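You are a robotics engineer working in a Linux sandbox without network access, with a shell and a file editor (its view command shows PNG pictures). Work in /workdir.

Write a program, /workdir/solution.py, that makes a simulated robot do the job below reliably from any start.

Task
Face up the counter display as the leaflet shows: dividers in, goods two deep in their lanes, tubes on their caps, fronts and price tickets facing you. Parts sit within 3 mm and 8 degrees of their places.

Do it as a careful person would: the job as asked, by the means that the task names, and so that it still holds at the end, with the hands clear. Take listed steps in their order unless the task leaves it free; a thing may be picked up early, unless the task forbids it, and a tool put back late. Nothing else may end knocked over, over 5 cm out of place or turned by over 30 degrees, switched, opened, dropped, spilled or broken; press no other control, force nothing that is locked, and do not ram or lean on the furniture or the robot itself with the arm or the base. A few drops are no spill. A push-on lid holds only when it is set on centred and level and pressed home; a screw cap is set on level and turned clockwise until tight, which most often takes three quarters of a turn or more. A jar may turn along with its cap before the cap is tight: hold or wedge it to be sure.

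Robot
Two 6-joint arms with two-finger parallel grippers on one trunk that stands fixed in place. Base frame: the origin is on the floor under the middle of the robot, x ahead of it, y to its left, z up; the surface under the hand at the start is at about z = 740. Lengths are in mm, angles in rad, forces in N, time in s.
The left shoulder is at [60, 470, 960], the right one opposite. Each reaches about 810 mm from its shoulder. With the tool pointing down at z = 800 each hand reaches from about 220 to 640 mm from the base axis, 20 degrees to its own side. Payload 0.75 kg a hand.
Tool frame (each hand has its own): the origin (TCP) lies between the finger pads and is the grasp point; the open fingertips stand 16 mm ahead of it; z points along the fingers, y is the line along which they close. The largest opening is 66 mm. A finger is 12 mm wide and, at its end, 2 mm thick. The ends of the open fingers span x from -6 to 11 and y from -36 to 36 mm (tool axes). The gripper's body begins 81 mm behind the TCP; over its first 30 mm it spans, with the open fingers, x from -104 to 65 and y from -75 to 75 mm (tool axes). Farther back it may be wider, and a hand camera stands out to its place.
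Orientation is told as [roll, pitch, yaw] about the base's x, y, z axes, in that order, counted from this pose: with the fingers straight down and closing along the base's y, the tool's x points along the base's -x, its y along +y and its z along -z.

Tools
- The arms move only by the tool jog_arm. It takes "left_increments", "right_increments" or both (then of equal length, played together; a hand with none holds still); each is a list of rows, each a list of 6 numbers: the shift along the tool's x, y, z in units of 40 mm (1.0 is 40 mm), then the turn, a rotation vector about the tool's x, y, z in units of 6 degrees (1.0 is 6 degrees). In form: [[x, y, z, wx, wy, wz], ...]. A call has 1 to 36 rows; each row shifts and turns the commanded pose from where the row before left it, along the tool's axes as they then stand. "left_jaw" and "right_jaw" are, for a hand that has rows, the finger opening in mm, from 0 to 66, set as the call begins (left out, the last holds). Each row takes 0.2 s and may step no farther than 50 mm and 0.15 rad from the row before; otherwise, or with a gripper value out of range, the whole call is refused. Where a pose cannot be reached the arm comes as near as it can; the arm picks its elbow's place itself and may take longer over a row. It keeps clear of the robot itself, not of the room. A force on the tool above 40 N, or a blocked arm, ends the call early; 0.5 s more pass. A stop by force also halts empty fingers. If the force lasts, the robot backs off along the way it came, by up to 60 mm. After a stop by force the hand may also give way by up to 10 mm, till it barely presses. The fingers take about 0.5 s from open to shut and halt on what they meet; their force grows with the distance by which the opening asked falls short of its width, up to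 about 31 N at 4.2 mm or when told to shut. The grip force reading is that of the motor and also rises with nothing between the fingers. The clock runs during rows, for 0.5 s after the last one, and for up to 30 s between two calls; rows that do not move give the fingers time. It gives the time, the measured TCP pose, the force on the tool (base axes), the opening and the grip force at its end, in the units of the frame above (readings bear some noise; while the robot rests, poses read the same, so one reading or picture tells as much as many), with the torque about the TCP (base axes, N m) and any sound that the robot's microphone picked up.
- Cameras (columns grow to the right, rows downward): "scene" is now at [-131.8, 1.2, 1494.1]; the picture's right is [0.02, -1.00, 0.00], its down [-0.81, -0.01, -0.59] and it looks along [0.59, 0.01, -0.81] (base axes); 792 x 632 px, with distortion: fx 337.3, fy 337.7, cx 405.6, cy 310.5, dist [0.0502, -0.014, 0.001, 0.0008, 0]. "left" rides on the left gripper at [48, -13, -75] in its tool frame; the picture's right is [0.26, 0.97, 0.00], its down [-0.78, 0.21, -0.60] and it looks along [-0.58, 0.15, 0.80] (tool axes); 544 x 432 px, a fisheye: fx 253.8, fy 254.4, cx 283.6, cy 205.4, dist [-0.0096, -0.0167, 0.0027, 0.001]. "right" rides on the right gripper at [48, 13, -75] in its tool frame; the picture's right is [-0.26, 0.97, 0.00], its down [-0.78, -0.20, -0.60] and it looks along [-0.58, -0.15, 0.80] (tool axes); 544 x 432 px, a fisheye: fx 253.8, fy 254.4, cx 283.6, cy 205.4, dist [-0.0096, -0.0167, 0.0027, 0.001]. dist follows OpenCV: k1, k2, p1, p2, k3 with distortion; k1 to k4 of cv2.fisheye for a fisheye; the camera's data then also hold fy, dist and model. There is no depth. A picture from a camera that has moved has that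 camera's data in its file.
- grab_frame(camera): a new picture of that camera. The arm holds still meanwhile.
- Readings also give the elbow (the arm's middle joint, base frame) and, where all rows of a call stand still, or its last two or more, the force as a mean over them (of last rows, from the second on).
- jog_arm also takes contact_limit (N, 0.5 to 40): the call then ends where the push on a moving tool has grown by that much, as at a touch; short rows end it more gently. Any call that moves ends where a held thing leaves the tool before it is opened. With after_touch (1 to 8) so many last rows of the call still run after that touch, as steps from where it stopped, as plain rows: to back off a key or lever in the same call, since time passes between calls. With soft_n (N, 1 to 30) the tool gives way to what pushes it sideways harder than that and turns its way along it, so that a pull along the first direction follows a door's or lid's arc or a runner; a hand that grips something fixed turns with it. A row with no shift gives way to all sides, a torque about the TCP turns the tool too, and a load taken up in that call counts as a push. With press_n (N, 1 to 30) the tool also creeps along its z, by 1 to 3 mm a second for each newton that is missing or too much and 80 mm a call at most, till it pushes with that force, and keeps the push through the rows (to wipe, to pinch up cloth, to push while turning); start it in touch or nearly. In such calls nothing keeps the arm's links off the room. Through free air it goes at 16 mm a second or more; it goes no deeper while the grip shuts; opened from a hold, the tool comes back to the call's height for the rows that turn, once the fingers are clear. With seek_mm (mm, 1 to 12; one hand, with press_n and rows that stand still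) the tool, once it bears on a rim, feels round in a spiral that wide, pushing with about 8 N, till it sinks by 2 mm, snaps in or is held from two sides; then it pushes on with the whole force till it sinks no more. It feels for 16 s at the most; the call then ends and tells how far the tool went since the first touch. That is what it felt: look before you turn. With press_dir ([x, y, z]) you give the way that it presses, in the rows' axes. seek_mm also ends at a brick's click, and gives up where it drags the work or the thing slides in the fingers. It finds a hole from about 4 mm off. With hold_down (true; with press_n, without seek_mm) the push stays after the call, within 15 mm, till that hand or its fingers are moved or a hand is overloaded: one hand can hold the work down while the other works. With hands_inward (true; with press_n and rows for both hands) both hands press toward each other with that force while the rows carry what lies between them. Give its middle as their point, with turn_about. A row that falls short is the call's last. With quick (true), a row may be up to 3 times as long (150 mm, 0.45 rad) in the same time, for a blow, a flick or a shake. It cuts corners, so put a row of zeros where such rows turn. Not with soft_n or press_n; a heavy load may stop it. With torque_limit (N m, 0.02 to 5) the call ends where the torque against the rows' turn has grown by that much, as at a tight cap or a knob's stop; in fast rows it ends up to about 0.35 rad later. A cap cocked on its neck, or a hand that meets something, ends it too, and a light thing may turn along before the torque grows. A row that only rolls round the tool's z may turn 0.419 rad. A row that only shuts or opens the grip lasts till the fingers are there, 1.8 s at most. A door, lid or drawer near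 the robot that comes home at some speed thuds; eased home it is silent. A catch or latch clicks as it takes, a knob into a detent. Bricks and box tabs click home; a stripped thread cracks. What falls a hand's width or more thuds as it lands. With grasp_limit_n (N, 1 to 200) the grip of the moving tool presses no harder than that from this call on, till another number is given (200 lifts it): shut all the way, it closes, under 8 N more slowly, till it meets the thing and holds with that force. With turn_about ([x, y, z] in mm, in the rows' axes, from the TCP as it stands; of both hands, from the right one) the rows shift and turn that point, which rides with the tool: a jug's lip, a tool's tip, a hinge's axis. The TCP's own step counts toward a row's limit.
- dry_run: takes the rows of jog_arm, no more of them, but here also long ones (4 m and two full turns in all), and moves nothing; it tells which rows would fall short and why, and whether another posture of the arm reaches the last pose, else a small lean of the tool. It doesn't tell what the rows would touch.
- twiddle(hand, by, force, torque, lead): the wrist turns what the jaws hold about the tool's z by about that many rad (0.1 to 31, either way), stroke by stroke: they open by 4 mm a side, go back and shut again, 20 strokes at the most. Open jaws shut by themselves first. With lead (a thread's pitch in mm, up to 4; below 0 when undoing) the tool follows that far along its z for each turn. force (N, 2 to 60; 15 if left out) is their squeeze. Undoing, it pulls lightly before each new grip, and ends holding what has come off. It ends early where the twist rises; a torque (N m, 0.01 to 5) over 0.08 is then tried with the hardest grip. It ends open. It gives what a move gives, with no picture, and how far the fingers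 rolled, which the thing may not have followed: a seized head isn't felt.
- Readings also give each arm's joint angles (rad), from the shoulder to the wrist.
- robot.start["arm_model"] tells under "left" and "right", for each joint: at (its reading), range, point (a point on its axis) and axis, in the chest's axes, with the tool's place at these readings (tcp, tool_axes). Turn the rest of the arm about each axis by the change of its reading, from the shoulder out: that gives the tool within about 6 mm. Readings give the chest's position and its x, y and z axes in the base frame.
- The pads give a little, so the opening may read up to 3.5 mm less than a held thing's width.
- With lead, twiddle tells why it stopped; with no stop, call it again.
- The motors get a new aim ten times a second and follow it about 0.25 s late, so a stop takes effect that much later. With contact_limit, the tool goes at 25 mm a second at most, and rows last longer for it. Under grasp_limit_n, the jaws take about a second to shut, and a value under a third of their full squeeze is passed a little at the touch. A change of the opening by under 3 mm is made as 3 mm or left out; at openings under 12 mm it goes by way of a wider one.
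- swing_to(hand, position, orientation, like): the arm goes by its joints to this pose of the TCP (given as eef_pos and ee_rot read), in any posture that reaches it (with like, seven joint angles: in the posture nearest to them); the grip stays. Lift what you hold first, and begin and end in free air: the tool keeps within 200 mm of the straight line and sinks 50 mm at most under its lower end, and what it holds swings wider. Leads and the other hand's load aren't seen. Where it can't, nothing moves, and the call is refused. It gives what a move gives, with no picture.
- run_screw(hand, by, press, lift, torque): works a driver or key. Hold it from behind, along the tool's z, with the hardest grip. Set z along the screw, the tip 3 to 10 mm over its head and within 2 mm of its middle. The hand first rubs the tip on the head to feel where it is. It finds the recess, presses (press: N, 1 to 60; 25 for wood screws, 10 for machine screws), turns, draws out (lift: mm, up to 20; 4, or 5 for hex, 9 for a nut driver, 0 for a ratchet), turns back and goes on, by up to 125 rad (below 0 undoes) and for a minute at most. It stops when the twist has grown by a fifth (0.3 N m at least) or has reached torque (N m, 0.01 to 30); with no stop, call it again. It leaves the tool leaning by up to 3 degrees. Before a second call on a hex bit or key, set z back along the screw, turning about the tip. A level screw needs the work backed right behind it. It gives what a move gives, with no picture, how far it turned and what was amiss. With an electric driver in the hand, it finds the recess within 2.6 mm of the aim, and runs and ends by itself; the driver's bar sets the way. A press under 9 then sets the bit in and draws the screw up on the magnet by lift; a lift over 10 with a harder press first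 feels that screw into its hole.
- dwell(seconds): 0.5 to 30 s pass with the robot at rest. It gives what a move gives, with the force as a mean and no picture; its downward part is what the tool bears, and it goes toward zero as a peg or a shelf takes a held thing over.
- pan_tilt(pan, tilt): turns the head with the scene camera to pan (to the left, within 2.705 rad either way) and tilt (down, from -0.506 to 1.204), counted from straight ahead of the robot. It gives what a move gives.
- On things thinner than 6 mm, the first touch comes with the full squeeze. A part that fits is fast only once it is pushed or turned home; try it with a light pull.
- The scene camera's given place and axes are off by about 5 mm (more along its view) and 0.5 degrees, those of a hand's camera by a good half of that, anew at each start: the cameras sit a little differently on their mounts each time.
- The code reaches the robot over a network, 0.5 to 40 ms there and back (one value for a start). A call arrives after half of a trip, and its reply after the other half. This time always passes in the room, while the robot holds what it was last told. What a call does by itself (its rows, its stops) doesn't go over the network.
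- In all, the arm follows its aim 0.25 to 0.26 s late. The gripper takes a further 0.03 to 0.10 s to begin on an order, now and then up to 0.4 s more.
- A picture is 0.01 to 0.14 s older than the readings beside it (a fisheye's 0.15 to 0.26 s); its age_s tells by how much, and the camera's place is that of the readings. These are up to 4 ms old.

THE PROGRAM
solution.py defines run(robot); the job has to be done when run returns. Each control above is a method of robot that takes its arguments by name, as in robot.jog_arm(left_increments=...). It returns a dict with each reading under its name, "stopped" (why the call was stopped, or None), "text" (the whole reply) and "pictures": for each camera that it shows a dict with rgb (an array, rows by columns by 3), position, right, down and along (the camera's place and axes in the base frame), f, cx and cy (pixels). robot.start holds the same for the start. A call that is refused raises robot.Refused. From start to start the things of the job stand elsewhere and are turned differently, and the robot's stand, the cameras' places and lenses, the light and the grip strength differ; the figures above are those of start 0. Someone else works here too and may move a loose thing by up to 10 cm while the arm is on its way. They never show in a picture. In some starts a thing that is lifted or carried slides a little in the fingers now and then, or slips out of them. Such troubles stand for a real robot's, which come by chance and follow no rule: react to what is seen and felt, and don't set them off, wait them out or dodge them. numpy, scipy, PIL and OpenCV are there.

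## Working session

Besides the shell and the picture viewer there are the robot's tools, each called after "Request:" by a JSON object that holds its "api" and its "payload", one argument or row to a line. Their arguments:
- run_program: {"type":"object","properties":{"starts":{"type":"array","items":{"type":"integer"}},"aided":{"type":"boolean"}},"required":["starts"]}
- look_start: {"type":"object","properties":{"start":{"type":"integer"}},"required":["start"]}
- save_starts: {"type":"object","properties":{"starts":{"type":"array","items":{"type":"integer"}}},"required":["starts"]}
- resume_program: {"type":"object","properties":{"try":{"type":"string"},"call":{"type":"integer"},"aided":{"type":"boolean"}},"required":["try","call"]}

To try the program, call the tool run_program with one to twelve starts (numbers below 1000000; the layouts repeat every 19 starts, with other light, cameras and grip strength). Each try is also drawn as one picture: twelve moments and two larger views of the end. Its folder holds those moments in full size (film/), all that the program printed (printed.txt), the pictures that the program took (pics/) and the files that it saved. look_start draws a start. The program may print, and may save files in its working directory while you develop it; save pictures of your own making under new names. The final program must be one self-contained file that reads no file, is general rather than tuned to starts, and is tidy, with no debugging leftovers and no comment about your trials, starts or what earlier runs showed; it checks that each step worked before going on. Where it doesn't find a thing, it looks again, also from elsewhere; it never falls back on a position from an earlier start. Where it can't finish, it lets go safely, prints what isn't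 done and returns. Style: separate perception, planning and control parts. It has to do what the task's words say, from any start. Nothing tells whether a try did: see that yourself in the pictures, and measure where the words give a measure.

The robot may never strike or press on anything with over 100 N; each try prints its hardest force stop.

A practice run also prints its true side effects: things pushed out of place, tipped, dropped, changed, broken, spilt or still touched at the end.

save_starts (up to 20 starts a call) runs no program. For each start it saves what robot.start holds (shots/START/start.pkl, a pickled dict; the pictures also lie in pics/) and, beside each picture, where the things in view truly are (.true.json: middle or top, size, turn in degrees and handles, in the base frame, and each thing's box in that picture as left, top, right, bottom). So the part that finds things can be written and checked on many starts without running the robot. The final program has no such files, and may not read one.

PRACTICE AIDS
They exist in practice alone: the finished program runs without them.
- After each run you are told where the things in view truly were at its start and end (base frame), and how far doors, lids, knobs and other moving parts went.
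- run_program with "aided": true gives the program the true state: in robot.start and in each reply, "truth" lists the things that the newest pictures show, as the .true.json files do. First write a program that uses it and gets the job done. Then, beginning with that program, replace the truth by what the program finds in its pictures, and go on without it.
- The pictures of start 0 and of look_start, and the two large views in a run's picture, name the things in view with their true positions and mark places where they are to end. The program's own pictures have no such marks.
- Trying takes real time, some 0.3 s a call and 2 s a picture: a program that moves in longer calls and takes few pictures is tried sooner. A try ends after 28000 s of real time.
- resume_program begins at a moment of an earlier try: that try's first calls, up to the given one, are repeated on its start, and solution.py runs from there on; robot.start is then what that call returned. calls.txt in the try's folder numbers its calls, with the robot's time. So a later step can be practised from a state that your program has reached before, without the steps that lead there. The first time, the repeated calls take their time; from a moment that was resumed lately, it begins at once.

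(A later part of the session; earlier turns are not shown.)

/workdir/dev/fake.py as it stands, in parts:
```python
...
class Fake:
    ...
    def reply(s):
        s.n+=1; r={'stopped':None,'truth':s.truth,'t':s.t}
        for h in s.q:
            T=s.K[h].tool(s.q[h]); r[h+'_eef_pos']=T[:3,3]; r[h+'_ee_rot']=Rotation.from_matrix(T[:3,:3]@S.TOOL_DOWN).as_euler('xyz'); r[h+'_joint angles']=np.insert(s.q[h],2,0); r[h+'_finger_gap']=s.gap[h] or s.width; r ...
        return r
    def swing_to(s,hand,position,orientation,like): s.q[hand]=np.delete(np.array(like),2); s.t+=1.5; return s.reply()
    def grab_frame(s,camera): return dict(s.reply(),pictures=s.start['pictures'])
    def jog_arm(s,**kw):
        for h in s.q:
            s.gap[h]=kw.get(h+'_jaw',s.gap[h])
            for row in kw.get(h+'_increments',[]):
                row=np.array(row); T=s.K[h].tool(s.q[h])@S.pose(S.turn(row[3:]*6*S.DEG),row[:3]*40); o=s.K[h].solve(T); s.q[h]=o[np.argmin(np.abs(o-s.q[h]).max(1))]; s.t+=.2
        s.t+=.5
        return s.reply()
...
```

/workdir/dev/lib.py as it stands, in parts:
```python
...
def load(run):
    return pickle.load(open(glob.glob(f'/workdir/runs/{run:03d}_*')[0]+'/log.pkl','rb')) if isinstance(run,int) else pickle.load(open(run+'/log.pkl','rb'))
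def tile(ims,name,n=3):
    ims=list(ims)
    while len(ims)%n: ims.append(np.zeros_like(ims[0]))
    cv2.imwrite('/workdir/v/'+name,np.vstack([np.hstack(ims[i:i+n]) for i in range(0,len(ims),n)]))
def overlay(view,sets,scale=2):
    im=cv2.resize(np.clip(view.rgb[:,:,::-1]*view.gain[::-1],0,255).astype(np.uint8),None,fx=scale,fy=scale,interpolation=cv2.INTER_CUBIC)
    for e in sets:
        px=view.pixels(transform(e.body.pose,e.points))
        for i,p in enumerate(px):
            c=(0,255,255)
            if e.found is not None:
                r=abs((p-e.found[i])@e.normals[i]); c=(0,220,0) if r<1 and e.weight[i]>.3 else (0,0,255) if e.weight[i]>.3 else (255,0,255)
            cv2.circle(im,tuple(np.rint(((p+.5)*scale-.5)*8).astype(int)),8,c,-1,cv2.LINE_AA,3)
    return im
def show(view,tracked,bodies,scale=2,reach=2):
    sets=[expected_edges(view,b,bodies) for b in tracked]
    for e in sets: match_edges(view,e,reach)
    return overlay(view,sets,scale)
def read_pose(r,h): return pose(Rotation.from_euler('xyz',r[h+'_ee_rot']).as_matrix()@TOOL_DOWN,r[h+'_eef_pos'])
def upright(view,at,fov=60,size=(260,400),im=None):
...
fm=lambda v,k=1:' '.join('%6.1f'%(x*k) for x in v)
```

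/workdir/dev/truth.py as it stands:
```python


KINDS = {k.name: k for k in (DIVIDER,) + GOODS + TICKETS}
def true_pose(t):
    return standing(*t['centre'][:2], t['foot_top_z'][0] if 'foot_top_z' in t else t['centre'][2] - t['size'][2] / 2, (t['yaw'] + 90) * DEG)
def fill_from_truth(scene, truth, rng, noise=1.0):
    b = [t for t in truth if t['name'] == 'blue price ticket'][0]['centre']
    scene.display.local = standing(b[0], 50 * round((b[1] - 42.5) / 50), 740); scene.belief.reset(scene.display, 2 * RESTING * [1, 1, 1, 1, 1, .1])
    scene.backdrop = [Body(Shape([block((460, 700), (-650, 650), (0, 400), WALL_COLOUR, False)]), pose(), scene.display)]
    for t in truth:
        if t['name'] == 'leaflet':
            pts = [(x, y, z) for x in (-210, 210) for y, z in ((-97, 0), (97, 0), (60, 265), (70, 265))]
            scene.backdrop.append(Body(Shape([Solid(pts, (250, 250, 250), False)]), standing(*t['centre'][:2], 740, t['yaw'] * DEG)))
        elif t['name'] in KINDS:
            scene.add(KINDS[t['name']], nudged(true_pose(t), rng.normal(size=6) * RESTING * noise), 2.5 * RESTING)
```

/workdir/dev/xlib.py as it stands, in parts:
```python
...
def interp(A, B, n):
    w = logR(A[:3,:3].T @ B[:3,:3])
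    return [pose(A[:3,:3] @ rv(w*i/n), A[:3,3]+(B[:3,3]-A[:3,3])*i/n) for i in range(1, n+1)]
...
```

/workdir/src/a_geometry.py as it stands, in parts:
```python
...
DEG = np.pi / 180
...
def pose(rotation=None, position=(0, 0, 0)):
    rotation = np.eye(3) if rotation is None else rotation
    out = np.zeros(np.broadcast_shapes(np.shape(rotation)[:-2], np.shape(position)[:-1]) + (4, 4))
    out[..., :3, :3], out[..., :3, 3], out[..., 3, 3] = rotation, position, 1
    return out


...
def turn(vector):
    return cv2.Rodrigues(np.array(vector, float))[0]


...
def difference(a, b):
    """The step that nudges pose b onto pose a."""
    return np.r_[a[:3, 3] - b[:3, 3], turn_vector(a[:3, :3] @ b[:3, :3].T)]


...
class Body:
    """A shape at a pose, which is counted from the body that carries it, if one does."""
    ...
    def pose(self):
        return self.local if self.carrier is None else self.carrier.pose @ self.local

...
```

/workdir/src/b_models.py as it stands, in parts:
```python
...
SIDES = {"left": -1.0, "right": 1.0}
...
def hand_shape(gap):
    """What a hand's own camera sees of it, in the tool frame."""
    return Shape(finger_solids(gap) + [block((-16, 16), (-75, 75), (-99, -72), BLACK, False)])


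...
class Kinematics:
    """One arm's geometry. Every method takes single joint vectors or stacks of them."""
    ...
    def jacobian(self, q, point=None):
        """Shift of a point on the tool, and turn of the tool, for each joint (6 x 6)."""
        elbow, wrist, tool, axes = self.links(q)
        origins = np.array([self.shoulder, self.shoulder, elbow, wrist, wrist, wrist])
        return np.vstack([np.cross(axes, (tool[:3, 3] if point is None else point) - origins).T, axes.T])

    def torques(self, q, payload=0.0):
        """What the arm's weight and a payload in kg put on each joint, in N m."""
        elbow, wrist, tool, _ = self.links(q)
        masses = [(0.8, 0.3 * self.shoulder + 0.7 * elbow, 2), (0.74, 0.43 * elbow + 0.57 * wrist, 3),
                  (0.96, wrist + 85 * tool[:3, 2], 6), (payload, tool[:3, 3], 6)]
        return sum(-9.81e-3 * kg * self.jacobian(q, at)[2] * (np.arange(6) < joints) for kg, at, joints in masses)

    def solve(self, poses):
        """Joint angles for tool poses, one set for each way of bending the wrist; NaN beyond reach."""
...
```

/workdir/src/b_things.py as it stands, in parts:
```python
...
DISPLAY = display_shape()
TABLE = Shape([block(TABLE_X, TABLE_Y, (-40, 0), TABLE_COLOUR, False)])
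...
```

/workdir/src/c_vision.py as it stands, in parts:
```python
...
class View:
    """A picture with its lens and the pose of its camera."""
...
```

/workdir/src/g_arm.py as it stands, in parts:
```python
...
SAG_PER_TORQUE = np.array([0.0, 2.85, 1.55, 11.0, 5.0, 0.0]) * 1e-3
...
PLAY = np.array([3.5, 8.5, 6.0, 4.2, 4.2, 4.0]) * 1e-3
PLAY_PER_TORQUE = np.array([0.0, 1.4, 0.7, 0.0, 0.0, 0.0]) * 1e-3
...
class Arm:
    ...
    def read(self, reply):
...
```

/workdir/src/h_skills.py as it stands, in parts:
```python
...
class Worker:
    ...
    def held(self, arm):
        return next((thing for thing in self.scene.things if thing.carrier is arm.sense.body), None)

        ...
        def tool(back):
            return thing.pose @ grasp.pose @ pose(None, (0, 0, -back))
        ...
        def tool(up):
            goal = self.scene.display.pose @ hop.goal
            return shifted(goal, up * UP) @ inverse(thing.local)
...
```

```bash
cd /workdir; cat runs/007_start2/printed.txt | head -60; tail -5 runs/007_start2/calls.txt
```

```text
15 things
  #7 l d 5.1/2.0 [D87]  0.6s
  #9 l d 0.8/0.1 [D84]  0.6s
  #12 r d 6.4/4.3 [D83]  0.4s
  #14 r d 1.5/0.4 [D83]  0.4s
  #16 r d 3.3/0.5 [D88]  0.6s
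#16 t=38 lane divider       [ 307. -415.] -> groove 3         ( 167  -80  180) r h 47 tilt  0 az    0 cost 1.3
  #19 r d 1.0/0.1 [D88 *ld89] err  -0.4  -1.3   0.5 yaw  -0.2 tilt 0/0.0 at -50.9 -265.4   0.0 0.2s
  #21 r d 0.6/0.1 [D94 *ld84] err  -0.4  -1.4   0.5 yaw  -0.1 tilt 0/0.0 at -50.9 -265.6   0.0 0.1s
  #26 r d 0.4/0.1 [D88 *ld90] err  -0.6  -1.7   1.4 yaw   0.4 tilt 0/0.6 at -52.3 -264.0  81.0 in hand   0.3   0.0  -0.7|  0.5   0.5   0.1 0.2s
  holds: gap 3.0 (width 3.8) grip 21.9
  #29 r d 1.5/0.1 [D90 *ld84] err   0.7  -0.6   1.3 yaw  -0.2 tilt 0/0.3 at 168.2 -79.9 109.8 in hand   0.2   0.0  -0.9|  0.6   0.8   0.2 0.4s
  #31 r d 0.3/0.0 [D82 *ld69] err   0.1  -0.4   0.9 yaw   0.0 tilt 1/0.1 at 165.8 -78.6  45.5 in hand   0.2   0.0  -1.1|  0.6   0.9   0.2 0.4s
  #36 r d 1.0/0.2 [D78 *ld65] err   0.4   0.6   2.6 yaw   0.1 tilt 1/0.4 at 167.3 -78.5  36.2 in hand   0.2   0.0  -1.1|  0.6   1.0   0.2 0.3s
  #40 r d 0.6/0.1 [D77 *ld57] err  -0.0   0.4   1.4 yaw  -0.2 tilt 1/0.2 at 166.6 -79.8  32.9 in hand   0.1   0.0  -1.1|  0.6   1.2   0.3 0.4s
  #42 r d 0.2/0.1 [D79 *ld44] err   0.3   0.2   1.8 yaw   0.1 tilt 0/0.1 at 168.1 -80.0  21.3 in hand   0.1   0.1  -1.2|  0.6   1.2   0.2 0.4s
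  #45 r d 0.1/0.1 [D91 *ld51] err  -0.8   2.0   0.6 yaw  -0.0 tilt 0/0.3 at 167.0 -78.1  20.1 0.4s
  placed: off 2.0 mm 0.3 deg
#45 t=84 lane divider       [400. -83.] -> groove 2         ( 167    0  180) r h 47 tilt 30 az  180 cost 1.8
  #48 r d 0.9/0.2 [D84 *ld91] err  -0.7  -0.1   0.5 yaw   0.1 tilt 0/0.0 at  42.9  66.9  -0.0 0.7s
  #50 r d 0.8/0.2 [D57 *ld89] err  -0.7   0.0   0.5 yaw   0.1 tilt 0/0.0 at  43.0  67.0  -0.0 0.4s
  #54 r d 1.0/0.2 [D83 *ld89] err  -0.2   0.5  -0.4 yaw   0.2 tilt 0/0.6 at  52.8  42.5  73.0 in hand  -0.5  -0.4  -0.0| -0.4  -0.1  -0.3 0.4s
  holds: gap 3.0 (width 3.8) grip 22.4
  #58 r d 1.0/0.2 [D91 *ld89] err   1.0   0.6   0.2 yaw   0.6 tilt 0/0.7 at 139.4   0.5  98.7 in hand  -0.5  -0.3   0.2| -0.2  -0.2  -0.3 0.6s
  #60 r d 1.1/0.2 [D89 *ld83 ot45] err   2.2  -1.1  -1.1 yaw  -0.0 tilt 1/0.1 at 167.9  -2.1  44.4 in hand  -0.5  -0.3   0.2| -0.2  -0.2  -0.4 0.5s
  #63 r d 0.8/0.2 [D90 *ld68 ot41] err   0.6  -0.4  -1.2 yaw  -0.2 tilt 1/0.4 at 166.2   0.6  33.3 in hand  -0.5  -0.3   0.4| -0.2  -0.2  -0.4 0.5s
  #65 r d 0.4/0.1 [D90 *ld47 ot44] err   1.7  -0.4  -2.9 yaw   0.3 tilt 5/0.4 at 168.6   0.6  22.6 in hand  -0.5  -0.2   0.3| -0.2  -0.2  -0.3 0.5s
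  #68 r d 1.3/0.2 [D91 *ld51] err   2.5  -2.1  -4.5 yaw   0.1 tilt 5/0.1 at 169.2  -1.4  20.0 0.6s
  placed: off 2.6 mm 0.1 deg
#68 t=27 lane divider       [436. 230.] -> spot             ( -65   64  -69) l h 47 tilt 20 az  180 cost 10.1
  #74 l d 2.3/0.5 [D69 *ld94 ot50] err   0.2   2.0   0.5 yaw   0.0 tilt 0/0.0 at  79.4 379.6  -0.1 0.2s
  #76 l d 0.7/0.2 [D65 *ld94 ot41] err   0.2   2.3   0.5 yaw  -0.0 tilt 0/0.0 at  79.3 379.9  -0.1 0.3s
  #80 l d 0.9/0.1 [D96 *ld91] err  -0.1   2.4   1.2 yaw  -0.0 tilt 0/0.4 at  71.8 397.3  76.6 in hand  -0.1   0.1  -0.0| -0.3   0.3  -0.0 0.3s
  holds: gap 3.0 (width 3.8) grip 21.9
  #83 l d 2.7/0.4 [D94 *ld90] err  -0.7   1.1   2.0 yaw   0.2 tilt 1/0.6 at -72.9  77.6  80.5 in hand  -0.2  -0.0  -0.2| -0.4   0.3   0.0 0.3s
  #85 l d 2.2/0.3 [D94 *ld91] err  -1.6   1.2   0.1 yaw   0.1 tilt 0/0.4 at -65.1  65.1  11.6 in hand  -0.1  -0.0  -0.3| -0.4   0.2   0.0 0.3s
  #87 l d 1.3/0.2 [D95 *ld85] err  -0.7   0.6   1.3 yaw   0.1 tilt 0/0.1 at -64.0  63.4   4.8 in hand  -0.1  -0.0  -0.4| -0.5   0.2   0.1 0.3s
  #89 l d 0.2/0.0 [D95 *ld84] err  -1.1   0.9   1.6 yaw   0.1 tilt 0/0.3 at -64.4  62.5   1.2 in hand  -0.2   0.0  -0.4| -0.5   0.4   0.1 0.3s
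  #92 l d 0.6/0.1 [D90 *ld95] err  -0.9   0.5   0.5 yaw   0.1 tilt 0/0.0 at -64.2  62.1   0.0 0.4s
#92 t=143 lane divider       [293. -88.] -> groove 1         ( 167   80  180) r h 47 tilt 30 az  180 cost 1.4
  #96 r d 1.3/0.4 [D80 *ld95 gpt36] err  -0.9   0.4   0.5 yaw   0.1 tilt 0/0.0 at -64.3  62.1   0.0 0.5s
  #98 r d 1.1/0.1 [D74 *ld91] err  -1.0   0.5   0.5 yaw   0.0 tilt 0/0.0 at -64.3  62.2   0.0 0.3s
  #104 r d 0.5/0.1 [D94 *ld97] err  -0.3   0.5   0.8 yaw   0.2 tilt 0/0.2 at -55.5  37.2  73.3 in hand  -1.1  -0.2   0.3| -0.0  -0.1  -0.1 0.4s
  holds: gap 3.0 (width 3.8) grip 21.9
  #108 r d 0.8/0.2 [D91 *ld93] err   0.5   0.4  -0.5 yaw   0.1 tilt 1/0.1 at 142.3  80.1 103.0 in hand  -1.2  -0.3   0.6| -0.1  -0.1  -0.2 0.5s
  #110 r d 0.4/0.1 [D89 *ld72 ot45] err   0.8   0.3  -1.0 yaw   0.4 tilt 1/0.2 at 167.6  79.1  44.5 in hand  -1.3  -0.3   0.7| -0.1  -0.1  -0.2 0.4s
  #115 r d 0.3/0.1 [D90 *ld63 ot42] err   0.6   0.5  -0.6 yaw   0.2 tilt 0/0.3 at 166.0  80.3  33.8 in hand  -1.2  -0.3   0.8| -0.1  -0.2  -0.2 0.4s
  #117 r d 0.1/0.0 [D91 *ld46 ld47 ot42] err   1.8   0.6  -1.6 yaw   0.1 tilt 5/0.7 at 169.8  80.4  22.9 in hand  -1.2  -0.2   0.7| -0.1  -0.2  -0.1 0.4s
  #120 r d 0.5/0.1 [D91 *ld47] err   2.6  -1.2  -4.6 yaw   0.0 tilt 5/1.0 at 170.2  78.9  19.9 0.5s
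  placed: off 3.4 mm 1.0 deg
#120 t=237 green serum box    [ 465. -404.] -> back of lane 4   ( 194 -120    0) r h116 tilt 25 az  360 cost 1.1
  #123 r d 1.8/0.3 [D84 ld41 ld25 ld35 wt46 *gsb92] err   0.9  -1.0   0.5 yaw   0.3 tilt 0/0.0 at 108.3 -254.4   0.0 0.7s
  #125 r d 0.4/0.1 [D87 ld49 ld31 ld35 wt46 *gsb93] err   1.0  -1.0   0.5 yaw   0.2 tilt 0/0.0 at 108.4 -254.4   0.0 0.7s
  #132 r d 0.8/0.2 [D82 ld45 ld24 ld39 wt46 *gsb92] err   0.8  -1.9   0.6 yaw   0.3 tilt 0/0.8 at  86.6 -249.0  74.1 in hand   0.4  -0.3  -0.1| -0.6   0.1  -0.4 0.7s
  holds: gap 48.8 (width 50.0) grip 21.8
  #135 r d 1.1/0.2 [D78 ld35 *gsb87] err   1.5  -0.4   0.7 yaw   0.1 tilt 1/0.5 at 176.5 -117.6 135.2 in hand   0.3  -0.3  -0.0| -0.7  -0.1  -0.5 0.7s
  #137 r d 0.5/0.2 [D80 ld44 *gsb62] err   0.7  -1.4   0.0 yaw  -0.1 tilt 0/0.2 at 194.9 -122.0  44.5 in hand   0.3  -0.4   0.0| -0.8  -0.3  -0.6 0.9s
  #140 r d 0.3/0.0 [D82 ld48 ld29 *gsb69] err   0.8  -0.7  -0.7 yaw   0.0 tilt 1/0.1 at 194.1 -120.1  33.8 in hand   0.3  -0.3  -0.0| -0.8  -0.4  -0.6 1.4s
  #142 r d 0.1/0.1 [D82 ld39 *gsb81] err   1.4  -1.2  -0.7 yaw   0.4 tilt 1/0.2 at 196.0 -119.8  29.7 in hand   0.5  -0.2  -0.0| -0.9  -0.6  -0.6 0.9s
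  #145 r d 0.2/0.0 [D84 ld33 ld48 *gsb79] err   1.5  -0.9   0.5 yaw   0.4 tilt 0/0.0 at 195.9 -118.2  30.0 1.1s
150 299.8 s jog_arm
151 299.8 s grab_frame
152 302.8 s jog_arm
153 304.1 s jog_arm
154 305.5 s jog_arm
```

View /workdir/runs/007_start2/film.png

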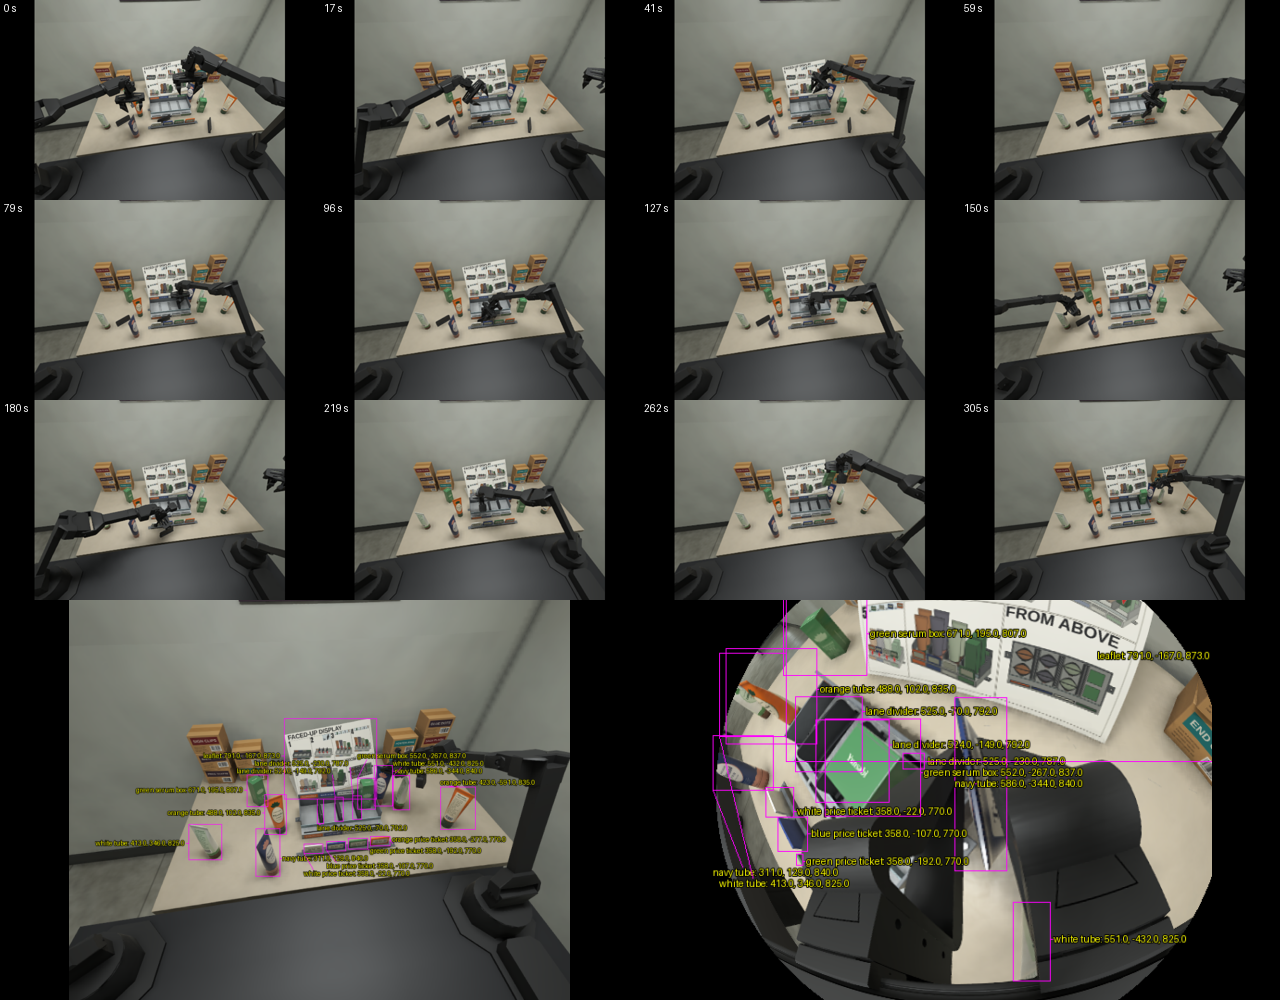

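```bash
cd /workdir/dev; cat >> lib.py <<'E'
exec(open('/workdir/dev/truth.py').read())
def replay(L,call):
    n=[n for n in L['notes'] if n['kind']=='pic' and n['call']==call][0]
    v=View(L['log'][call-1]['reply']['pictures'][n['hand']]); v.pose=n['camera']; v.gain=n['gain']
    B=[Body(DISPLAY,n['display'])]+[Body(KINDS[k].shape,p) for k,p,m in n['things'] if not m]
    al=B+[Body(TABLE,n['display'])]+([Body(hand_shape(round(n['gap'])),n['tool'])] if n['hand']!='scene' else [])
    return v,B,al
def pics(run,calls,n=3,scale=1,name='a.png',dots=True):
    L=load(run); ims=[]
    for c in calls:
        v,B,al=replay(L,c); im=show(v,B if dots else [],al,scale); im=cv2.resize(im,(int(544*scale),int(432*scale))); cv2.putText(im,str(c),(4,22),0,.7,(0,255,255),2); ims.append(im)
    tile(ims,name,n)
def calls(run,a,b):
    L=load(run)
    for i in range(a,b+1):
        e=L['log'][i-1]; r=e.get('reply',{}); h=e['kw'].get('hand') or e['kw'].get('camera') or [k for k in e['kw'] if 'incr' in k][0].split('_')[0]
        if e['name']=='grab_frame': print(i,'pic'); continue
        if not r: print(i,e); continue
        print(i,e['name'][:5],h[0],len(e['kw'].get(h+'_increments',[])),e['kw'].get(h+'_jaw',''),'pos',fm(r[h+'_eef_pos']),'rot',fm(r[h+'_ee_rot'],57.3),'F',fm(r[h+'_force']),'gap',r[h+'_finger_gap'],r[h+'_grasp_force'],r['stopped'] or '',r.get('sound',''))
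E
cat > q.py <<'E'
import sys; exec(open('/workdir/dev/lib.py').read()); exec(sys.argv[1])
E
OMP_NUM_THREADS=1 python q.py "
calls(7,32,45); calls(7,61,68); calls(7,136,154)
L=load(7); print([n['display'][:3,3] for n in L['notes']][::12]); print(L['log'][153]['reply']['text'][-600:])
pics(7,[40,63,65,68,140,151],3,1)"
```

```text
32 jog_a r 5  pos  525.1 -233.1  819.0 rot    2.3    0.3    2.8 F    0.2   -0.5   -1.1 gap 3.0 22.0  
33 jog_a r 4  pos  526.5 -229.5  823.3 rot    2.6    0.1    2.9 F    2.4    1.7   -0.8 gap 3.0 21.8  
34 jog_a r 4  pos  525.3 -233.2  819.2 rot    2.5    0.3    2.5 F   -1.9   -2.0   -1.2 gap 3.0 22.1  
35 jog_a r 4  pos  524.4 -231.0  821.6 rot    2.6   -0.1    2.8 F    5.1    2.3   -0.4 gap 3.0 21.7  
36 pic
37 jog_a r 4  pos  524.6 -234.0  819.3 rot    2.5    0.3    2.8 F    0.8   -0.3   -0.1 gap 3.0 22.2  
38 jog_a r 4  pos  523.9 -232.5  818.5 rot    2.2    0.5    2.8 F   -4.9   -1.4   -0.8 gap 3.0 21.9  
39 jog_a r 4  pos  524.3 -231.8  818.9 rot    2.4    0.3    2.5 F   -0.7   -0.6   -2.0 gap 3.0 21.9  
40 pic
41 jog_a r 11  pos  525.8 -232.2  807.3 rot    2.4   -0.2    2.8 F    4.4    0.6    4.9 gap 3.0 22.3  
42 pic
43 jog_a r 4 28.0 pos  525.5 -231.0  807.5 rot    2.4   -0.3    2.8 F    1.0   -0.1   -1.4 gap 28.1 0.0  
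44 jog_a r 15  pos  521.9 -231.6  897.0 rot    2.7   -0.1    3.5 F   -1.8   -0.5   -0.1 gap 28.1 0.0  
45 pic
61 jog_a r 5  pos  525.2 -156.8  820.4 rot    0.4   28.8 -178.4 F    0.2    0.5   -0.9 gap 3.0 22.0  
62 jog_a r 4  pos  524.2 -156.4  818.7 rot    0.1   28.6 -178.9 F    1.8    1.2   -0.7 gap 3.0 21.7  
63 pic
64 jog_a r 11  pos  526.5 -156.8  808.0 rot    0.3   29.1 -178.4 F   -4.8   -4.0    1.6 gap 3.0 21.8  
65 pic
66 jog_a r 4 28.0 pos  527.0 -156.8  808.5 rot    0.2   29.2 -178.5 F   -0.7   -1.6   -0.1 gap 28.1 0.1  
67 jog_a r 15  pos  479.0 -156.7  884.3 rot    0.0   29.0 -178.3 F    0.4   -0.2    0.0 gap 28.1 0.1  
68 pic
136 jog_a r 16  pos  550.9 -275.5  897.8 rot   -1.0   23.9 -178.6 F   -0.7   -0.9   -1.5 gap 48.8 21.9  
137 pic
138 jog_a r 5  pos  550.1 -273.3  886.6 rot   -1.1   24.0 -178.7 F    3.4    1.6   -1.4 gap 48.8 21.4  
139 jog_a r 4  pos  550.1 -274.4  887.4 rot   -1.2   24.1 -178.7 F    2.9    2.2   -1.8 gap 48.8 22.5  
140 pic
141 jog_a r 6  pos  551.4 -273.9  883.3 rot   -1.1   24.6 -178.4 F   -3.8   -1.4   -2.3 gap 48.8 21.9  
142 pic
143 jog_a r 4 66.0 pos  551.7 -273.6  883.7 rot   -1.1   24.7 -178.4 F   -0.5   -0.2    0.0 gap 65.8 0.1  
144 jog_a r 15  pos  511.2 -273.5  962.4 rot   -1.0   24.3 -177.9 F   -0.6    0.2    0.1 gap 65.8 0.0  
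145 pic
146 jog_a r 4 28.0 pos  511.6 -273.4  962.8 rot   -1.1   24.5 -177.9 F    1.8   -0.1    1.5 gap 27.8 0.1  
147 jog_a r 36  pos  527.6 -355.3  969.0 rot   37.8    2.1  -38.3 F    5.0    0.0   -0.5 gap 27.8 0.0  
148 jog_a r 19  pos  547.8 -402.1  994.6 rot    2.8   51.7 -127.4 F   -0.3   -1.2   -1.2 gap 27.8 0.1  
149 pic
150 jog_a r 10  pos  572.6 -369.1  960.8 rot    2.3   51.6 -127.6 F   -2.1   -0.1   -0.5 gap 27.8 0.0  
151 pic
152 jog_a r 8  pos  592.3 -349.9  936.2 rot    2.0   51.5 -128.1 F    3.4    0.1   -0.6 gap 27.8 0.0  
153 jog_a r 4  pos  591.9 -349.3  937.7 rot    2.4   51.9 -128.0 F    0.3   -0.5   -0.7 gap 27.8 0.0  
154 jog_a r 4 0.0 pos  591.7 -349.2  937.7 rot    2.4   51.8 -127.9 F   -1.4   -0.3   -1.0 gap 7.9 21.8  
[array([ 357.21, -150.04,  740.  ]), array([ 357.26, -149.81,  740.  ]), array([ 357.34, -149.72,  739.99]), array([ 357.43, -149.76,  739.98])]
.597, 0.0, 1.908, -0.035, 1.508, 0.028]
left_elbow: [-39.8, 405.9, 1242.1]
right_eef_pos: [591.7, -349.2, 937.7]
right_ee_rot: [0.042, 0.904, -2.232]
right_force: [-1.4, -0.3, -1.0]
right_mean force: [-1.67, 0.34, 0.27]
right_moment: [0.03, -0.02, -0.12]
right_finger_gap: 7.9
right_grasp_force: 21.8
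right_joint angles: [0.005, 0.396, 0.0, 1.709, 1.148, 0.707, 1.459]
right_elbow: [231.0, -469.0, 1214.0]
right joints allow a turn about the tool's z of: [1.571, -4.538]
chest position: [0.0, -0.1, 960.2]
chest axes: [[1.0, 0.0, 0.0], [0.0, 1.0, 0.0], [0.0, 0.0, 1.0]]
head pan, tilt: [-0.131, 0.77]Traceback (most recent call last):
  File "/workdir/dev/q.py", line 1, in <module>
    import sys; exec(open('/workdir/dev/lib.py').read()); exec(sys.argv[1])
                                                          ~~~~^^^^^^^^^^^^^
  File "<string>", line 4, in <module>
  File "<string>", line 41, in pics
  File "<string>", line 22, in show
  File "/workdir/src/c_vision.py", line 162, in match_edges
    offsets, strength = edge_response(view, edges, reach.max())
                                                   ^^^^^^^^^
AttributeError: 'int' object has no attribute 'max'
```

```bash
cd /workdir/dev; sed -i 's/for e in sets: match_edges(view,e,reach)/for e in sets: match_edges(view,e,reach*e.noise)/; s/c=(0,220,0) if r<1 and/c=(0,220,0) if r<1.2*e.noise[i] and/' lib.py; OMP_NUM_THREADS=1 python q.py "pics(7,[40,63,65,68,140,151],3,1.2)"
```

```text
(no output)
```

View /workdir/v/a.png

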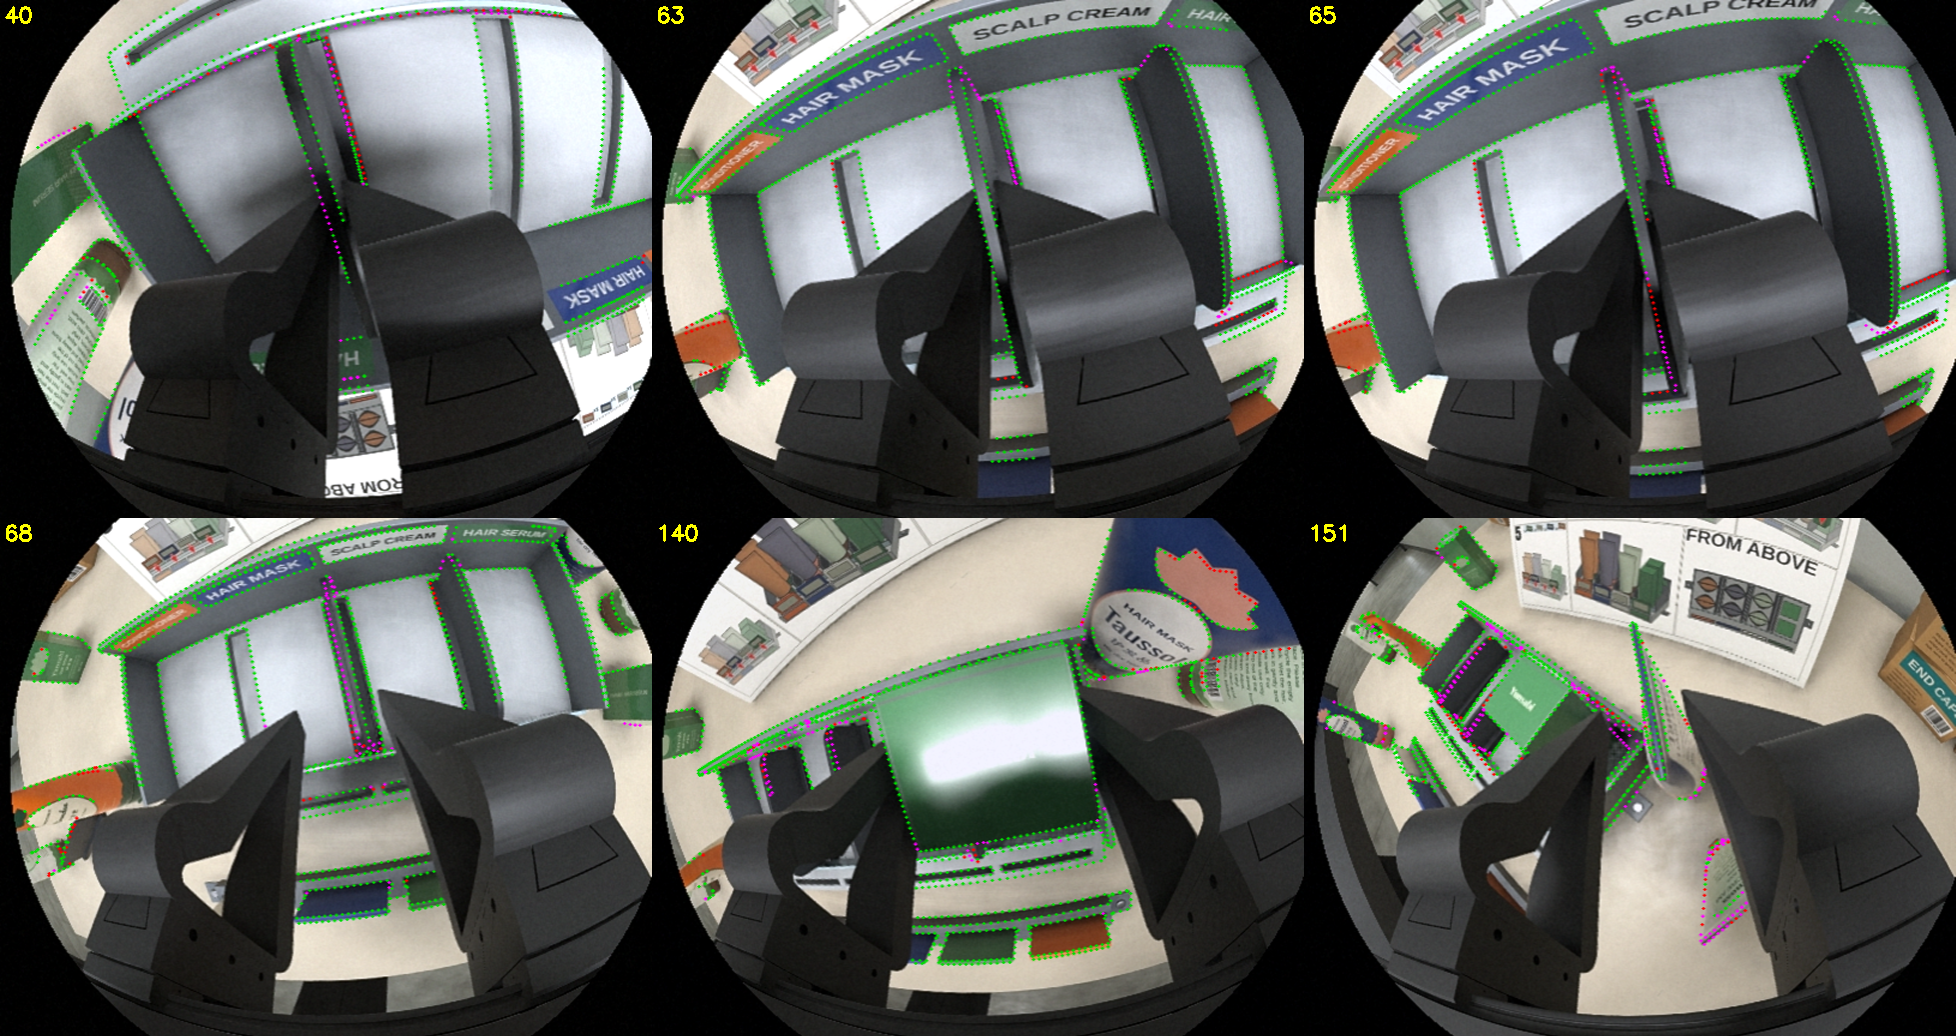

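```bash
cd /workdir/dev; cat > cmds.py <<'E'
exec(open('/workdir/dev/lib.py').read())
def motor_q(K,r,h):
    q=np.delete(np.array(r[h+'_joint angles'],float),2); w=np.array([1,1,1,120,120,120])[:,None]; J=K.jacobian(q)*w; m=difference(read_pose(r,h),K.tool(q))*w[:,0]
    return q+np.linalg.solve(J.T@J+3000*np.eye(6),J.T@m)
def sequences(run):
    """per hand: list of dict(call, aims (rows), q0, q1, aim0, t0, t1)"""
    L=load(run); out={h:[] for h in SIDES}; K={h:Kinematics(h) for h in SIDES}; aim={h:None for h in SIDES}; last=L['start']
    for i,e in enumerate(L['log'],1):
        r=e.get('reply')
        if r is None or 't' not in r: continue
        kw=e['kw']
        if e['name']=='swing_to':
            h=kw['hand']; aim[h]=np.delete(np.array(kw['like']),2); out[h].append(dict(call=i,swing=True,aims=aim[h][None],q0=motor_q(K[h],last,h),q1=motor_q(K[h],r,h),t0=last['t'],t1=r['t']))
        elif e['name']=='jog_arm':
            for h in SIDES:
                if h+'_increments' in kw and aim[h] is not None:
                    A=[]; a0=aim[h]
                    for row in np.array(kw[h+'_increments']):
                        o=K[h].solve(K[h].tool(aim[h])@pose(turn(row[3:]*6*DEG),row[:3]*40)); aim[h]=o[np.argmin(np.abs(o-aim[h]).max(1))]; A.append(aim[h])
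                    out[h].append(dict(call=i,swing=False,aim0=a0,aims=np.array(A),q0=motor_q(K[h],last,h),q1=motor_q(K[h],r,h),t0=last['t'],t1=r['t'],gap=r[h+'_finger_gap'],grip=r[h+'_grasp_force'],stopped=r['stopped']))
        last=r
    return out
E
OMP_NUM_THREADS=1 python q.py "
exec(open('cmds.py').read())
S=sequences(7)
for s in S['right']:
    if s['swing'] or len(s['aims'])>6: continue
    A=s['aims']; want=A[-2]-A[0]; print(s['call'],len(A),'want',fm(want,1e3),'| got',fm(s['q1']-s['q0'],1e3),'| aim-q1',fm(A[-2]-s['q1'],1e3))
" | cut -c1-170
```

```text
17 4 want    0.0    0.0    0.0    0.0    0.0    0.0 | got   -0.1   -1.0    0.6    2.0   -1.6   -3.4 | aim-q1    0.7  -20.2  -10.3    1.8    0.2    4.2
23 4 want    5.4   -1.0   -0.3   -0.7   -2.5    6.3 | got    7.9   -2.7    1.2   -0.4   -2.7   11.4 | aim-q1    4.5  -27.9   -3.1   -5.3   -5.8    5.5
24 4 want    0.0    0.0    0.0    0.0   -0.0   -0.0 | got   -0.4    0.5   -0.1    3.6    0.6   -3.4 | aim-q1    2.4  -14.4   -1.5   -4.6   -2.3    7.0
32 5 want   -3.0   17.1    9.1   -5.2  -28.4   -2.6 | got   -4.3   18.7   10.7   -3.7  -30.4   -4.4 | aim-q1   -3.5   -8.5    2.9   -2.4   -5.5   -3.0
33 4 want    1.3   -1.6   -1.7    2.7    2.0    1.8 | got    3.8   -0.0  -15.4    3.3   10.4    1.1 | aim-q1    0.5  -52.5   -0.0    4.4   -6.3    5.0
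34 4 want   -2.5   -1.5   13.7   -0.6   -8.4    0.7 | got   -5.2   -0.8   16.3   -0.1  -12.0    2.3 | aim-q1   -2.8  -52.7    8.4   -0.1   -7.4    3.2
35 4 want    2.7   -0.8   -2.6   -0.5    3.6   -1.6 | got    5.1   -7.3    5.0   -1.5   -4.1   -0.4 | aim-q1    0.8  -45.9  -15.6    1.4    7.4   -5.3
37 4 want   -2.1    6.0   -3.7   -0.5    4.8    0.3 | got   -6.1    4.2    0.5    2.1    2.4   -6.5 | aim-q1   -1.2   -3.6  -16.9   -2.2    6.6    5.9
38 4 want    4.0    1.9   -4.3   -2.6    2.4    6.7 | got    4.3    4.8   -6.4   -3.5    6.4    5.8 | aim-q1    3.8   -7.4  -13.0   -2.9    1.6    4.1
39 4 want   -0.3   -3.0    2.1    0.9   -4.0    0.9 | got    0.4   -2.0    2.4    1.5   -5.8    4.3 | aim-q1   -0.2  -50.3    3.1    4.5   -3.5    0.4
43 4 want    0.0   -0.0   -0.0   -0.0    0.0    0.0 | got    2.5   -0.2   -0.3   -0.4   -0.7    2.5 | aim-q1   -2.0  -26.9   -4.3    0.9    0.2   -4.7
46 4 want    0.0    0.0    0.0   -0.0    0.0   -0.0 | got    0.5    0.0   -1.0    0.1    0.7    0.4 | aim-q1   -0.0  -25.7   -5.8    0.5   -1.3   -2.6
52 4 want    0.0    0.0   -0.0   -0.0    0.0    0.0 | got   -0.9   -0.3   -0.2    1.3    0.1   -4.8 | aim-q1   -1.0  -25.5   -4.1    2.8   -0.8    3.0
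61 5 want    4.8   21.4   -0.2  -16.6  -15.5   22.6 | got    4.6   19.5   -0.9  -21.8  -16.1   21.5 | aim-q1    4.5   -4.0   -7.9   -6.4   -3.5    9.4
62 4 want    0.1    1.9    0.6    5.2    0.5    1.1 | got    0.7    1.8    2.2    3.2   -2.9    7.1 | aim-q1    0.4   -4.7   -1.4    2.0    3.9    2.9
66 4 want    0.0    0.0    0.0    0.0    0.0    0.0 | got   -0.4   -0.4   -0.6   -1.7   -0.7    2.6 | aim-q1    1.3  -24.5   -8.0   -1.2    0.9   -1.5
71 2 want    0.0    0.0    0.0    0.0    0.0    0.0 | got   -0.3   -0.2    1.0   -1.2    2.5    3.7 | aim-q1    3.2  -16.0   -4.7    0.4    6.4    8.8
93 4 want    0.0    0.0    0.0    0.0   -0.0    0.0 | got    0.0   -0.0    0.3   -0.0   -0.2   -0.0 | aim-q1    4.1   -6.1   -3.9   -0.8   -2.1    2.8
99 4 want   -0.4   -2.4   11.5   -0.9   -8.6    5.8 | got   -0.3   -2.7   14.2    5.3  -15.5    1.9 | aim-q1    2.2  -39.1    3.1   -9.0   -1.5   15.0
101 4 want    3.4    0.5   -1.1    4.1   -4.1   -3.1 | got    4.7   -0.1   -4.0    1.6   -2.5   -0.5 | aim-q1    6.1  -20.8   -9.5    8.2   -8.0   -1.5
102 4 want    0.0    0.0   -0.0    0.0    0.0    0.0 | got    0.7   -0.4   -0.5   -4.3    0.2    2.7 | aim-q1    2.4  -21.1   -2.3    7.3   -3.3    0.8
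106 4 want    3.2    0.9  -10.8  -23.6   12.2  -55.0 | got    7.3    1.7  -19.9  -51.3   23.5 -114.1 | aim-q1    3.8   -4.1  -17.8   -5.9    7.2   -1.9
111 5 want    1.4   20.6   -3.8   -4.5  -10.2   15.9 | got    2.9   23.4  -17.1   -3.6   -4.3   14.1 | aim-q1    3.9   -7.5   -8.5   -7.5   -7.6    8.0
112 4 want   -1.5   -2.8   13.3   -0.9   -5.9    1.8 | got   -2.9   -6.6   17.1    2.7   -4.6   -0.6 | aim-q1   -1.1  -47.6   -0.2  -10.7   -6.6    9.6
113 4 want    1.3    3.8   -3.8   -3.6   -1.3    2.4 | got    0.3    2.0   -1.4   -5.9   -7.4    6.3 | aim-q1    6.4   -2.3  -18.9   -7.0    0.1    4.7
114 4 want    1.0    1.9   -2.5    2.3    6.1   -3.9 | got    0.8    1.0   -1.5    6.4    6.1   -9.7 | aim-q1    6.1   -2.3  -18.9   -3.6    5.9    4.1
118 4 want   -0.0    0.0   -0.0   -0.0    0.0    0.0 | got    0.0   -0.9    1.1   -4.0   -0.3    4.3 | aim-q1    2.5  -23.6   -9.8   -1.6    1.5    0.7
121 4 want    0.0    0.0   -0.0    0.0    0.0    0.0 | got   -0.7   -0.3   -0.2    5.2   -0.5   -8.3 | aim-q1    3.0  -23.6   -8.7   -8.6    2.1    9.4
126 4 want    5.5   -5.1    9.8   -7.3    2.6   15.3 | got    6.1   -6.5   12.8   -5.0    1.0   11.9 | aim-q1    7.6  -33.5    2.8  -12.4    7.1   15.5
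128 4 want   -2.2   -2.9    4.2    5.0    1.4   -5.2 | got   -3.3   -2.4    4.7    4.3    5.7   -4.4 | aim-q1    0.2  -36.6    5.8    2.4    2.1   -0.3
129 4 want    1.2   -0.6   -0.5    0.7   -4.3   -0.7 | got    3.7    0.6   -0.1    8.4   -4.9   -6.0 | aim-q1    4.2  -20.8   -2.7   -5.6   -4.0    5.2
130 4 want   -0.0    0.0   -0.0    0.0    0.0   -0.0 | got   -0.3   -0.1   -1.2    2.3    2.6   -0.6 | aim-q1    2.0  -19.6   -1.0   -8.9   -2.7    7.7
138 5 want    3.3   13.0   18.1   -9.5  -34.1   14.6 | got    4.7   15.7   15.8   -9.1  -32.4   17.3 | aim-q1    4.7  -10.7    5.5   -8.9   -6.9    7.4
139 4 want   -1.3   -2.7    2.3   -0.4   -1.6   -2.8 | got   -2.5   -3.7    3.8    1.6   -3.2   -3.4 | aim-q1   -0.7  -49.4    3.0   -6.5   -4.7    1.1
141 6 want    4.4    9.2    6.4   -7.8  -15.5    8.8 | got    1.2    7.2    5.9  -11.1  -19.7    6.8 | aim-q1    5.6   -6.9    4.0   -5.4   -1.1   10.8
143 4 want    0.0   -0.0    0.0    0.0    0.0    0.0 | got    0.4    0.0   -1.1   -0.7   -0.3    0.6 | aim-q1    2.0  -24.2   -1.7   -3.5   -0.1    4.2
146 4 want    0.0    0.0    0.0   -0.0   -0.0    0.0 | got   -0.5   -1.0    0.9    0.2   -3.7   -0.5 | aim-q1    1.6  -21.4   -4.1   -3.0    1.8    4.5
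153 4 want    1.5   -6.7    6.7    4.0   -4.8   -4.7 | got    1.5   -5.6    8.0   14.3   -6.8  -12.4 | aim-q1    5.5  -48.1    8.8   -0.6   -5.3    3.0
154 4 want   -0.0   -0.0   -0.0   -0.0    0.0    0.0 | got    0.1   -0.0   -0.8   -3.3    1.6    1.8 | aim-q1    1.9  -28.4    1.3    2.6   -3.5    2.1
```

```bash
cd /workdir/dev; cat > lag2.py <<'E'
exec(open('cmds.py').read())
from scipy.optimize import least_squares
import sys
for h in ('right',):
    K=Kinematics(h); S=[s for r in map(int,sys.argv[1:]) for s in sequences(r)[h] if not s['swing'] and not s['stopped']]
    N=40*4; dt=.05
    U=np.zeros((len(S),N+12,6)); T=np.zeros_like(U); act=np.zeros((len(S),N+12)); idle=np.zeros(len(S))
    for i,s in enumerate(S):
        A=np.vstack([s['aim0'],s['aims']]); n=len(A)-1; t=np.arange(int(round((n*.2+.5)/dt)))*dt+dt
        u=np.stack([np.interp(t-.2,np.arange(n+1)*.2,A[:,j]) for j in range(6)],1); tq=np.array([K.torques(a) for a in A])
        U[i,:len(t)]=u; U[i,len(t):]=u[-1]; T[i]=tq[-1]; T[i,:len(t)]=np.stack([np.interp(t-.2,np.arange(n+1)*.2,tq[:,j]) for j in range(6)],1); act[i,:len(t)]=1; idle[i]=min(s['t1']-s['t0']-n*.2-.5,8)
    q0=np.array([s['q0'] for s in S]); q1=np.array([s['q1'] for s in S]); a0=np.array([s['aim0'] for s in S]); small=np.array([len(s['aims'])<=6 for s in S]); held=np.array([s['grip']>5 for s in S])
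    for j in range(6):
        def sim(p):
            q=q0[:,j].copy(); mid=(p[0]+p[1]*T[:,:,j]+p[6]*held[:,None])*1e-3; play=np.abs(p[2]+p[3]*np.abs(T[:,:,j]))*1e-3
            q+=np.clip(a0[:,j]+mid[:,0]-q,-play[:,0],play[:,0])*(1-np.exp(-idle*abs(p[4])))
            for k in range(N+12):
                e=U[:,k,j]+mid[:,k]-q; c=np.clip(e,-play[:,k],play[:,k]); q+=act[:,k]*((e-c)*(1-np.exp(-dt/abs(p[5])))+c*dt*abs(p[4]))
            return (q-q1[:,j])*1e3
        p0=np.array([0,SAG_PER_TORQUE[j]*1e3,PLAY[j]*1e3,PLAY_PER_TORQUE[j]*1e3,.05,.05,0])
        r=least_squares(lambda p:np.r_[sim(p),.1*(p-p0)],p0,loss='soft_l1',f_scale=2); e=sim(r.x)
        print(h,j,np.round(r.x,3),'rms small %.2f big %.2f; median %.2f %.2f'%(e[small].std(),e[~small].std(),np.median(abs(e[small])),np.median(abs(e[~small]))))
        if j in (1,2): print('   ',[(s['call'],round(x,1)) for s,x,m in zip(S,e.tolist(),small) if m and abs(x)>2.5])
E
OMP_NUM_THREADS=1 python lag2.py 7; python - <<'E'
import pickle,numpy as np
np.set_printoptions(precision=3,suppress=True,linewidth=170)
L=pickle.load(open('/workdir/runs/005_start0/log.pkl','rb'))
for e in L[1:22]: print(e['tag'],e['t'],np.array(e['right_joint angles'])[[0,1,3,4,5,6]],e['cmd'][:3,3],e['right_eef_pos'])
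E
```

```text
right 0 [-2.47  0.    2.41 -0.    0.09  0.1   1.36] rms small 1.35 big 2.55; median 0.68 1.86
right 1 [ 8.18  2.05  4.8   1.95 -0.    0.    0.58] rms small 2.24 big 3.25; median 0.85 2.10
    [(32, -3.7), (34, -2.8), (35, 4.1), (111, -2.5), (112, 5.1), (113, 2.6), (114, 2.7), (138, -5.9), (139, -4.5), (153, -5.0)]
right 2 [-5.27  2.58  2.81  1.41  0.01  0.06  1.1 ] rms small 3.26 big 4.44; median 1.09 3.09
    [(33, 14.1), (34, 5.7), (35, -5.0), (37, -3.2), (106, -3.0), (111, 6.4), (113, -4.1), (114, -4.1), (138, 3.1), (153, 5.4)]
right 3 [ 1.06 10.85  5.26 -1.64  0.55 -0.    0.67] rms small 3.18 big 2.74; median 1.74 1.68
right 4 [ 0.49 -4.83  6.02 -4.43  0.16 -0.02  0.68] rms small 2.66 big 3.44; median 1.59 2.11
right 5 [-3.47  0.    6.61 -0.    0.6  -0.02  0.69] rms small 3.32 big 4.24; median 2.57 3.42
go 8.8 [ 0.834  0.541  1.536 -0.949  0.456 -1.918] [520. -70. 920.] [516.2, -73.7, 909.2]
dwell 11.3 [ 0.833  0.545  1.532 -0.951  0.454 -1.918] [520. -70. 920.] [517.4, -73.3, 909.3]
dwell 13.9 [ 0.833  0.545  1.531 -0.951  0.454 -1.918] [520. -70. 920.] [517.9, -73.0, 909.6]
dwell 16.4 [ 0.833  0.545  1.529 -0.951  0.452 -1.916] [520. -70. 920.] [518.0, -72.8, 909.9]
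zero 17.9 [ 0.833  0.546  1.527 -0.951  0.452 -1.916] [520. -70. 920.] [518.2, -72.7, 909.9]
step 18.6 [ 0.833  0.546  1.527 -0.942  0.452 -1.927] [520. -70. 923.] [517.8, -72.6, 909.4]
step 19.3 [ 0.831  0.546  1.525 -0.929  0.456 -1.941] [520. -70. 926.] [517.5, -72.7, 908.9]
step 20.0 [ 0.831  0.546  1.524 -0.922  0.459 -1.951] [520. -70. 929.] [517.5, -73.0, 909.0]
step 20.7 [ 0.831  0.546  1.52  -0.904  0.466 -1.969] [520. -70. 932.] [517.4, -73.2, 909.3]
step 21.4 [ 0.831  0.546  1.517 -0.892  0.471 -1.983] [520. -70. 935.] [517.1, -73.6, 909.0]
step 22.2 [ 0.831  0.546  1.513 -0.881  0.478 -1.993] [520. -70. 938.] [517.0, -73.8, 909.5]
step 22.9 [ 0.833  0.546  1.506 -0.867  0.483 -2.009] [520. -70. 941.] [517.4, -73.3, 911.6]
step 23.6 [ 0.833  0.545  1.503 -0.855  0.489 -2.023] [520. -70. 944.] [517.3, -72.9, 912.4]
step 24.3 [ 0.833  0.545  1.499 -0.843  0.496 -2.037] [520. -70. 947.] [516.9, -73.5, 912.2]
step 25.0 [ 0.833  0.541  1.497 -0.834  0.497 -2.047] [520. -70. 950.] [517.1, -73.3, 914.4]
step 25.8 [ 0.833  0.541  1.496 -0.834  0.499 -2.047] [520. -70. 947.] [517.3, -73.3, 915.4]
step 26.5 [ 0.833  0.541  1.496 -0.85   0.496 -2.028] [520. -70. 944.] [518.5, -72.9, 917.0]
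step 27.2 [ 0.833  0.541  1.497 -0.864  0.49  -2.011] [520. -70. 941.] [519.3, -72.3, 917.9]
step 27.9 [ 0.833  0.539  1.497 -0.874  0.487 -2.   ] [520. -70. 938.] [519.7, -71.9, 918.6]
step 28.6 [ 0.833  0.539  1.497 -0.881  0.483 -1.993] [520. -70. 935.] [520.1, -71.6, 919.2]
step 29.3 [ 0.833  0.539  1.497 -0.894  0.478 -1.979] [520. -70. 932.] [520.5, -70.6, 920.1]
```

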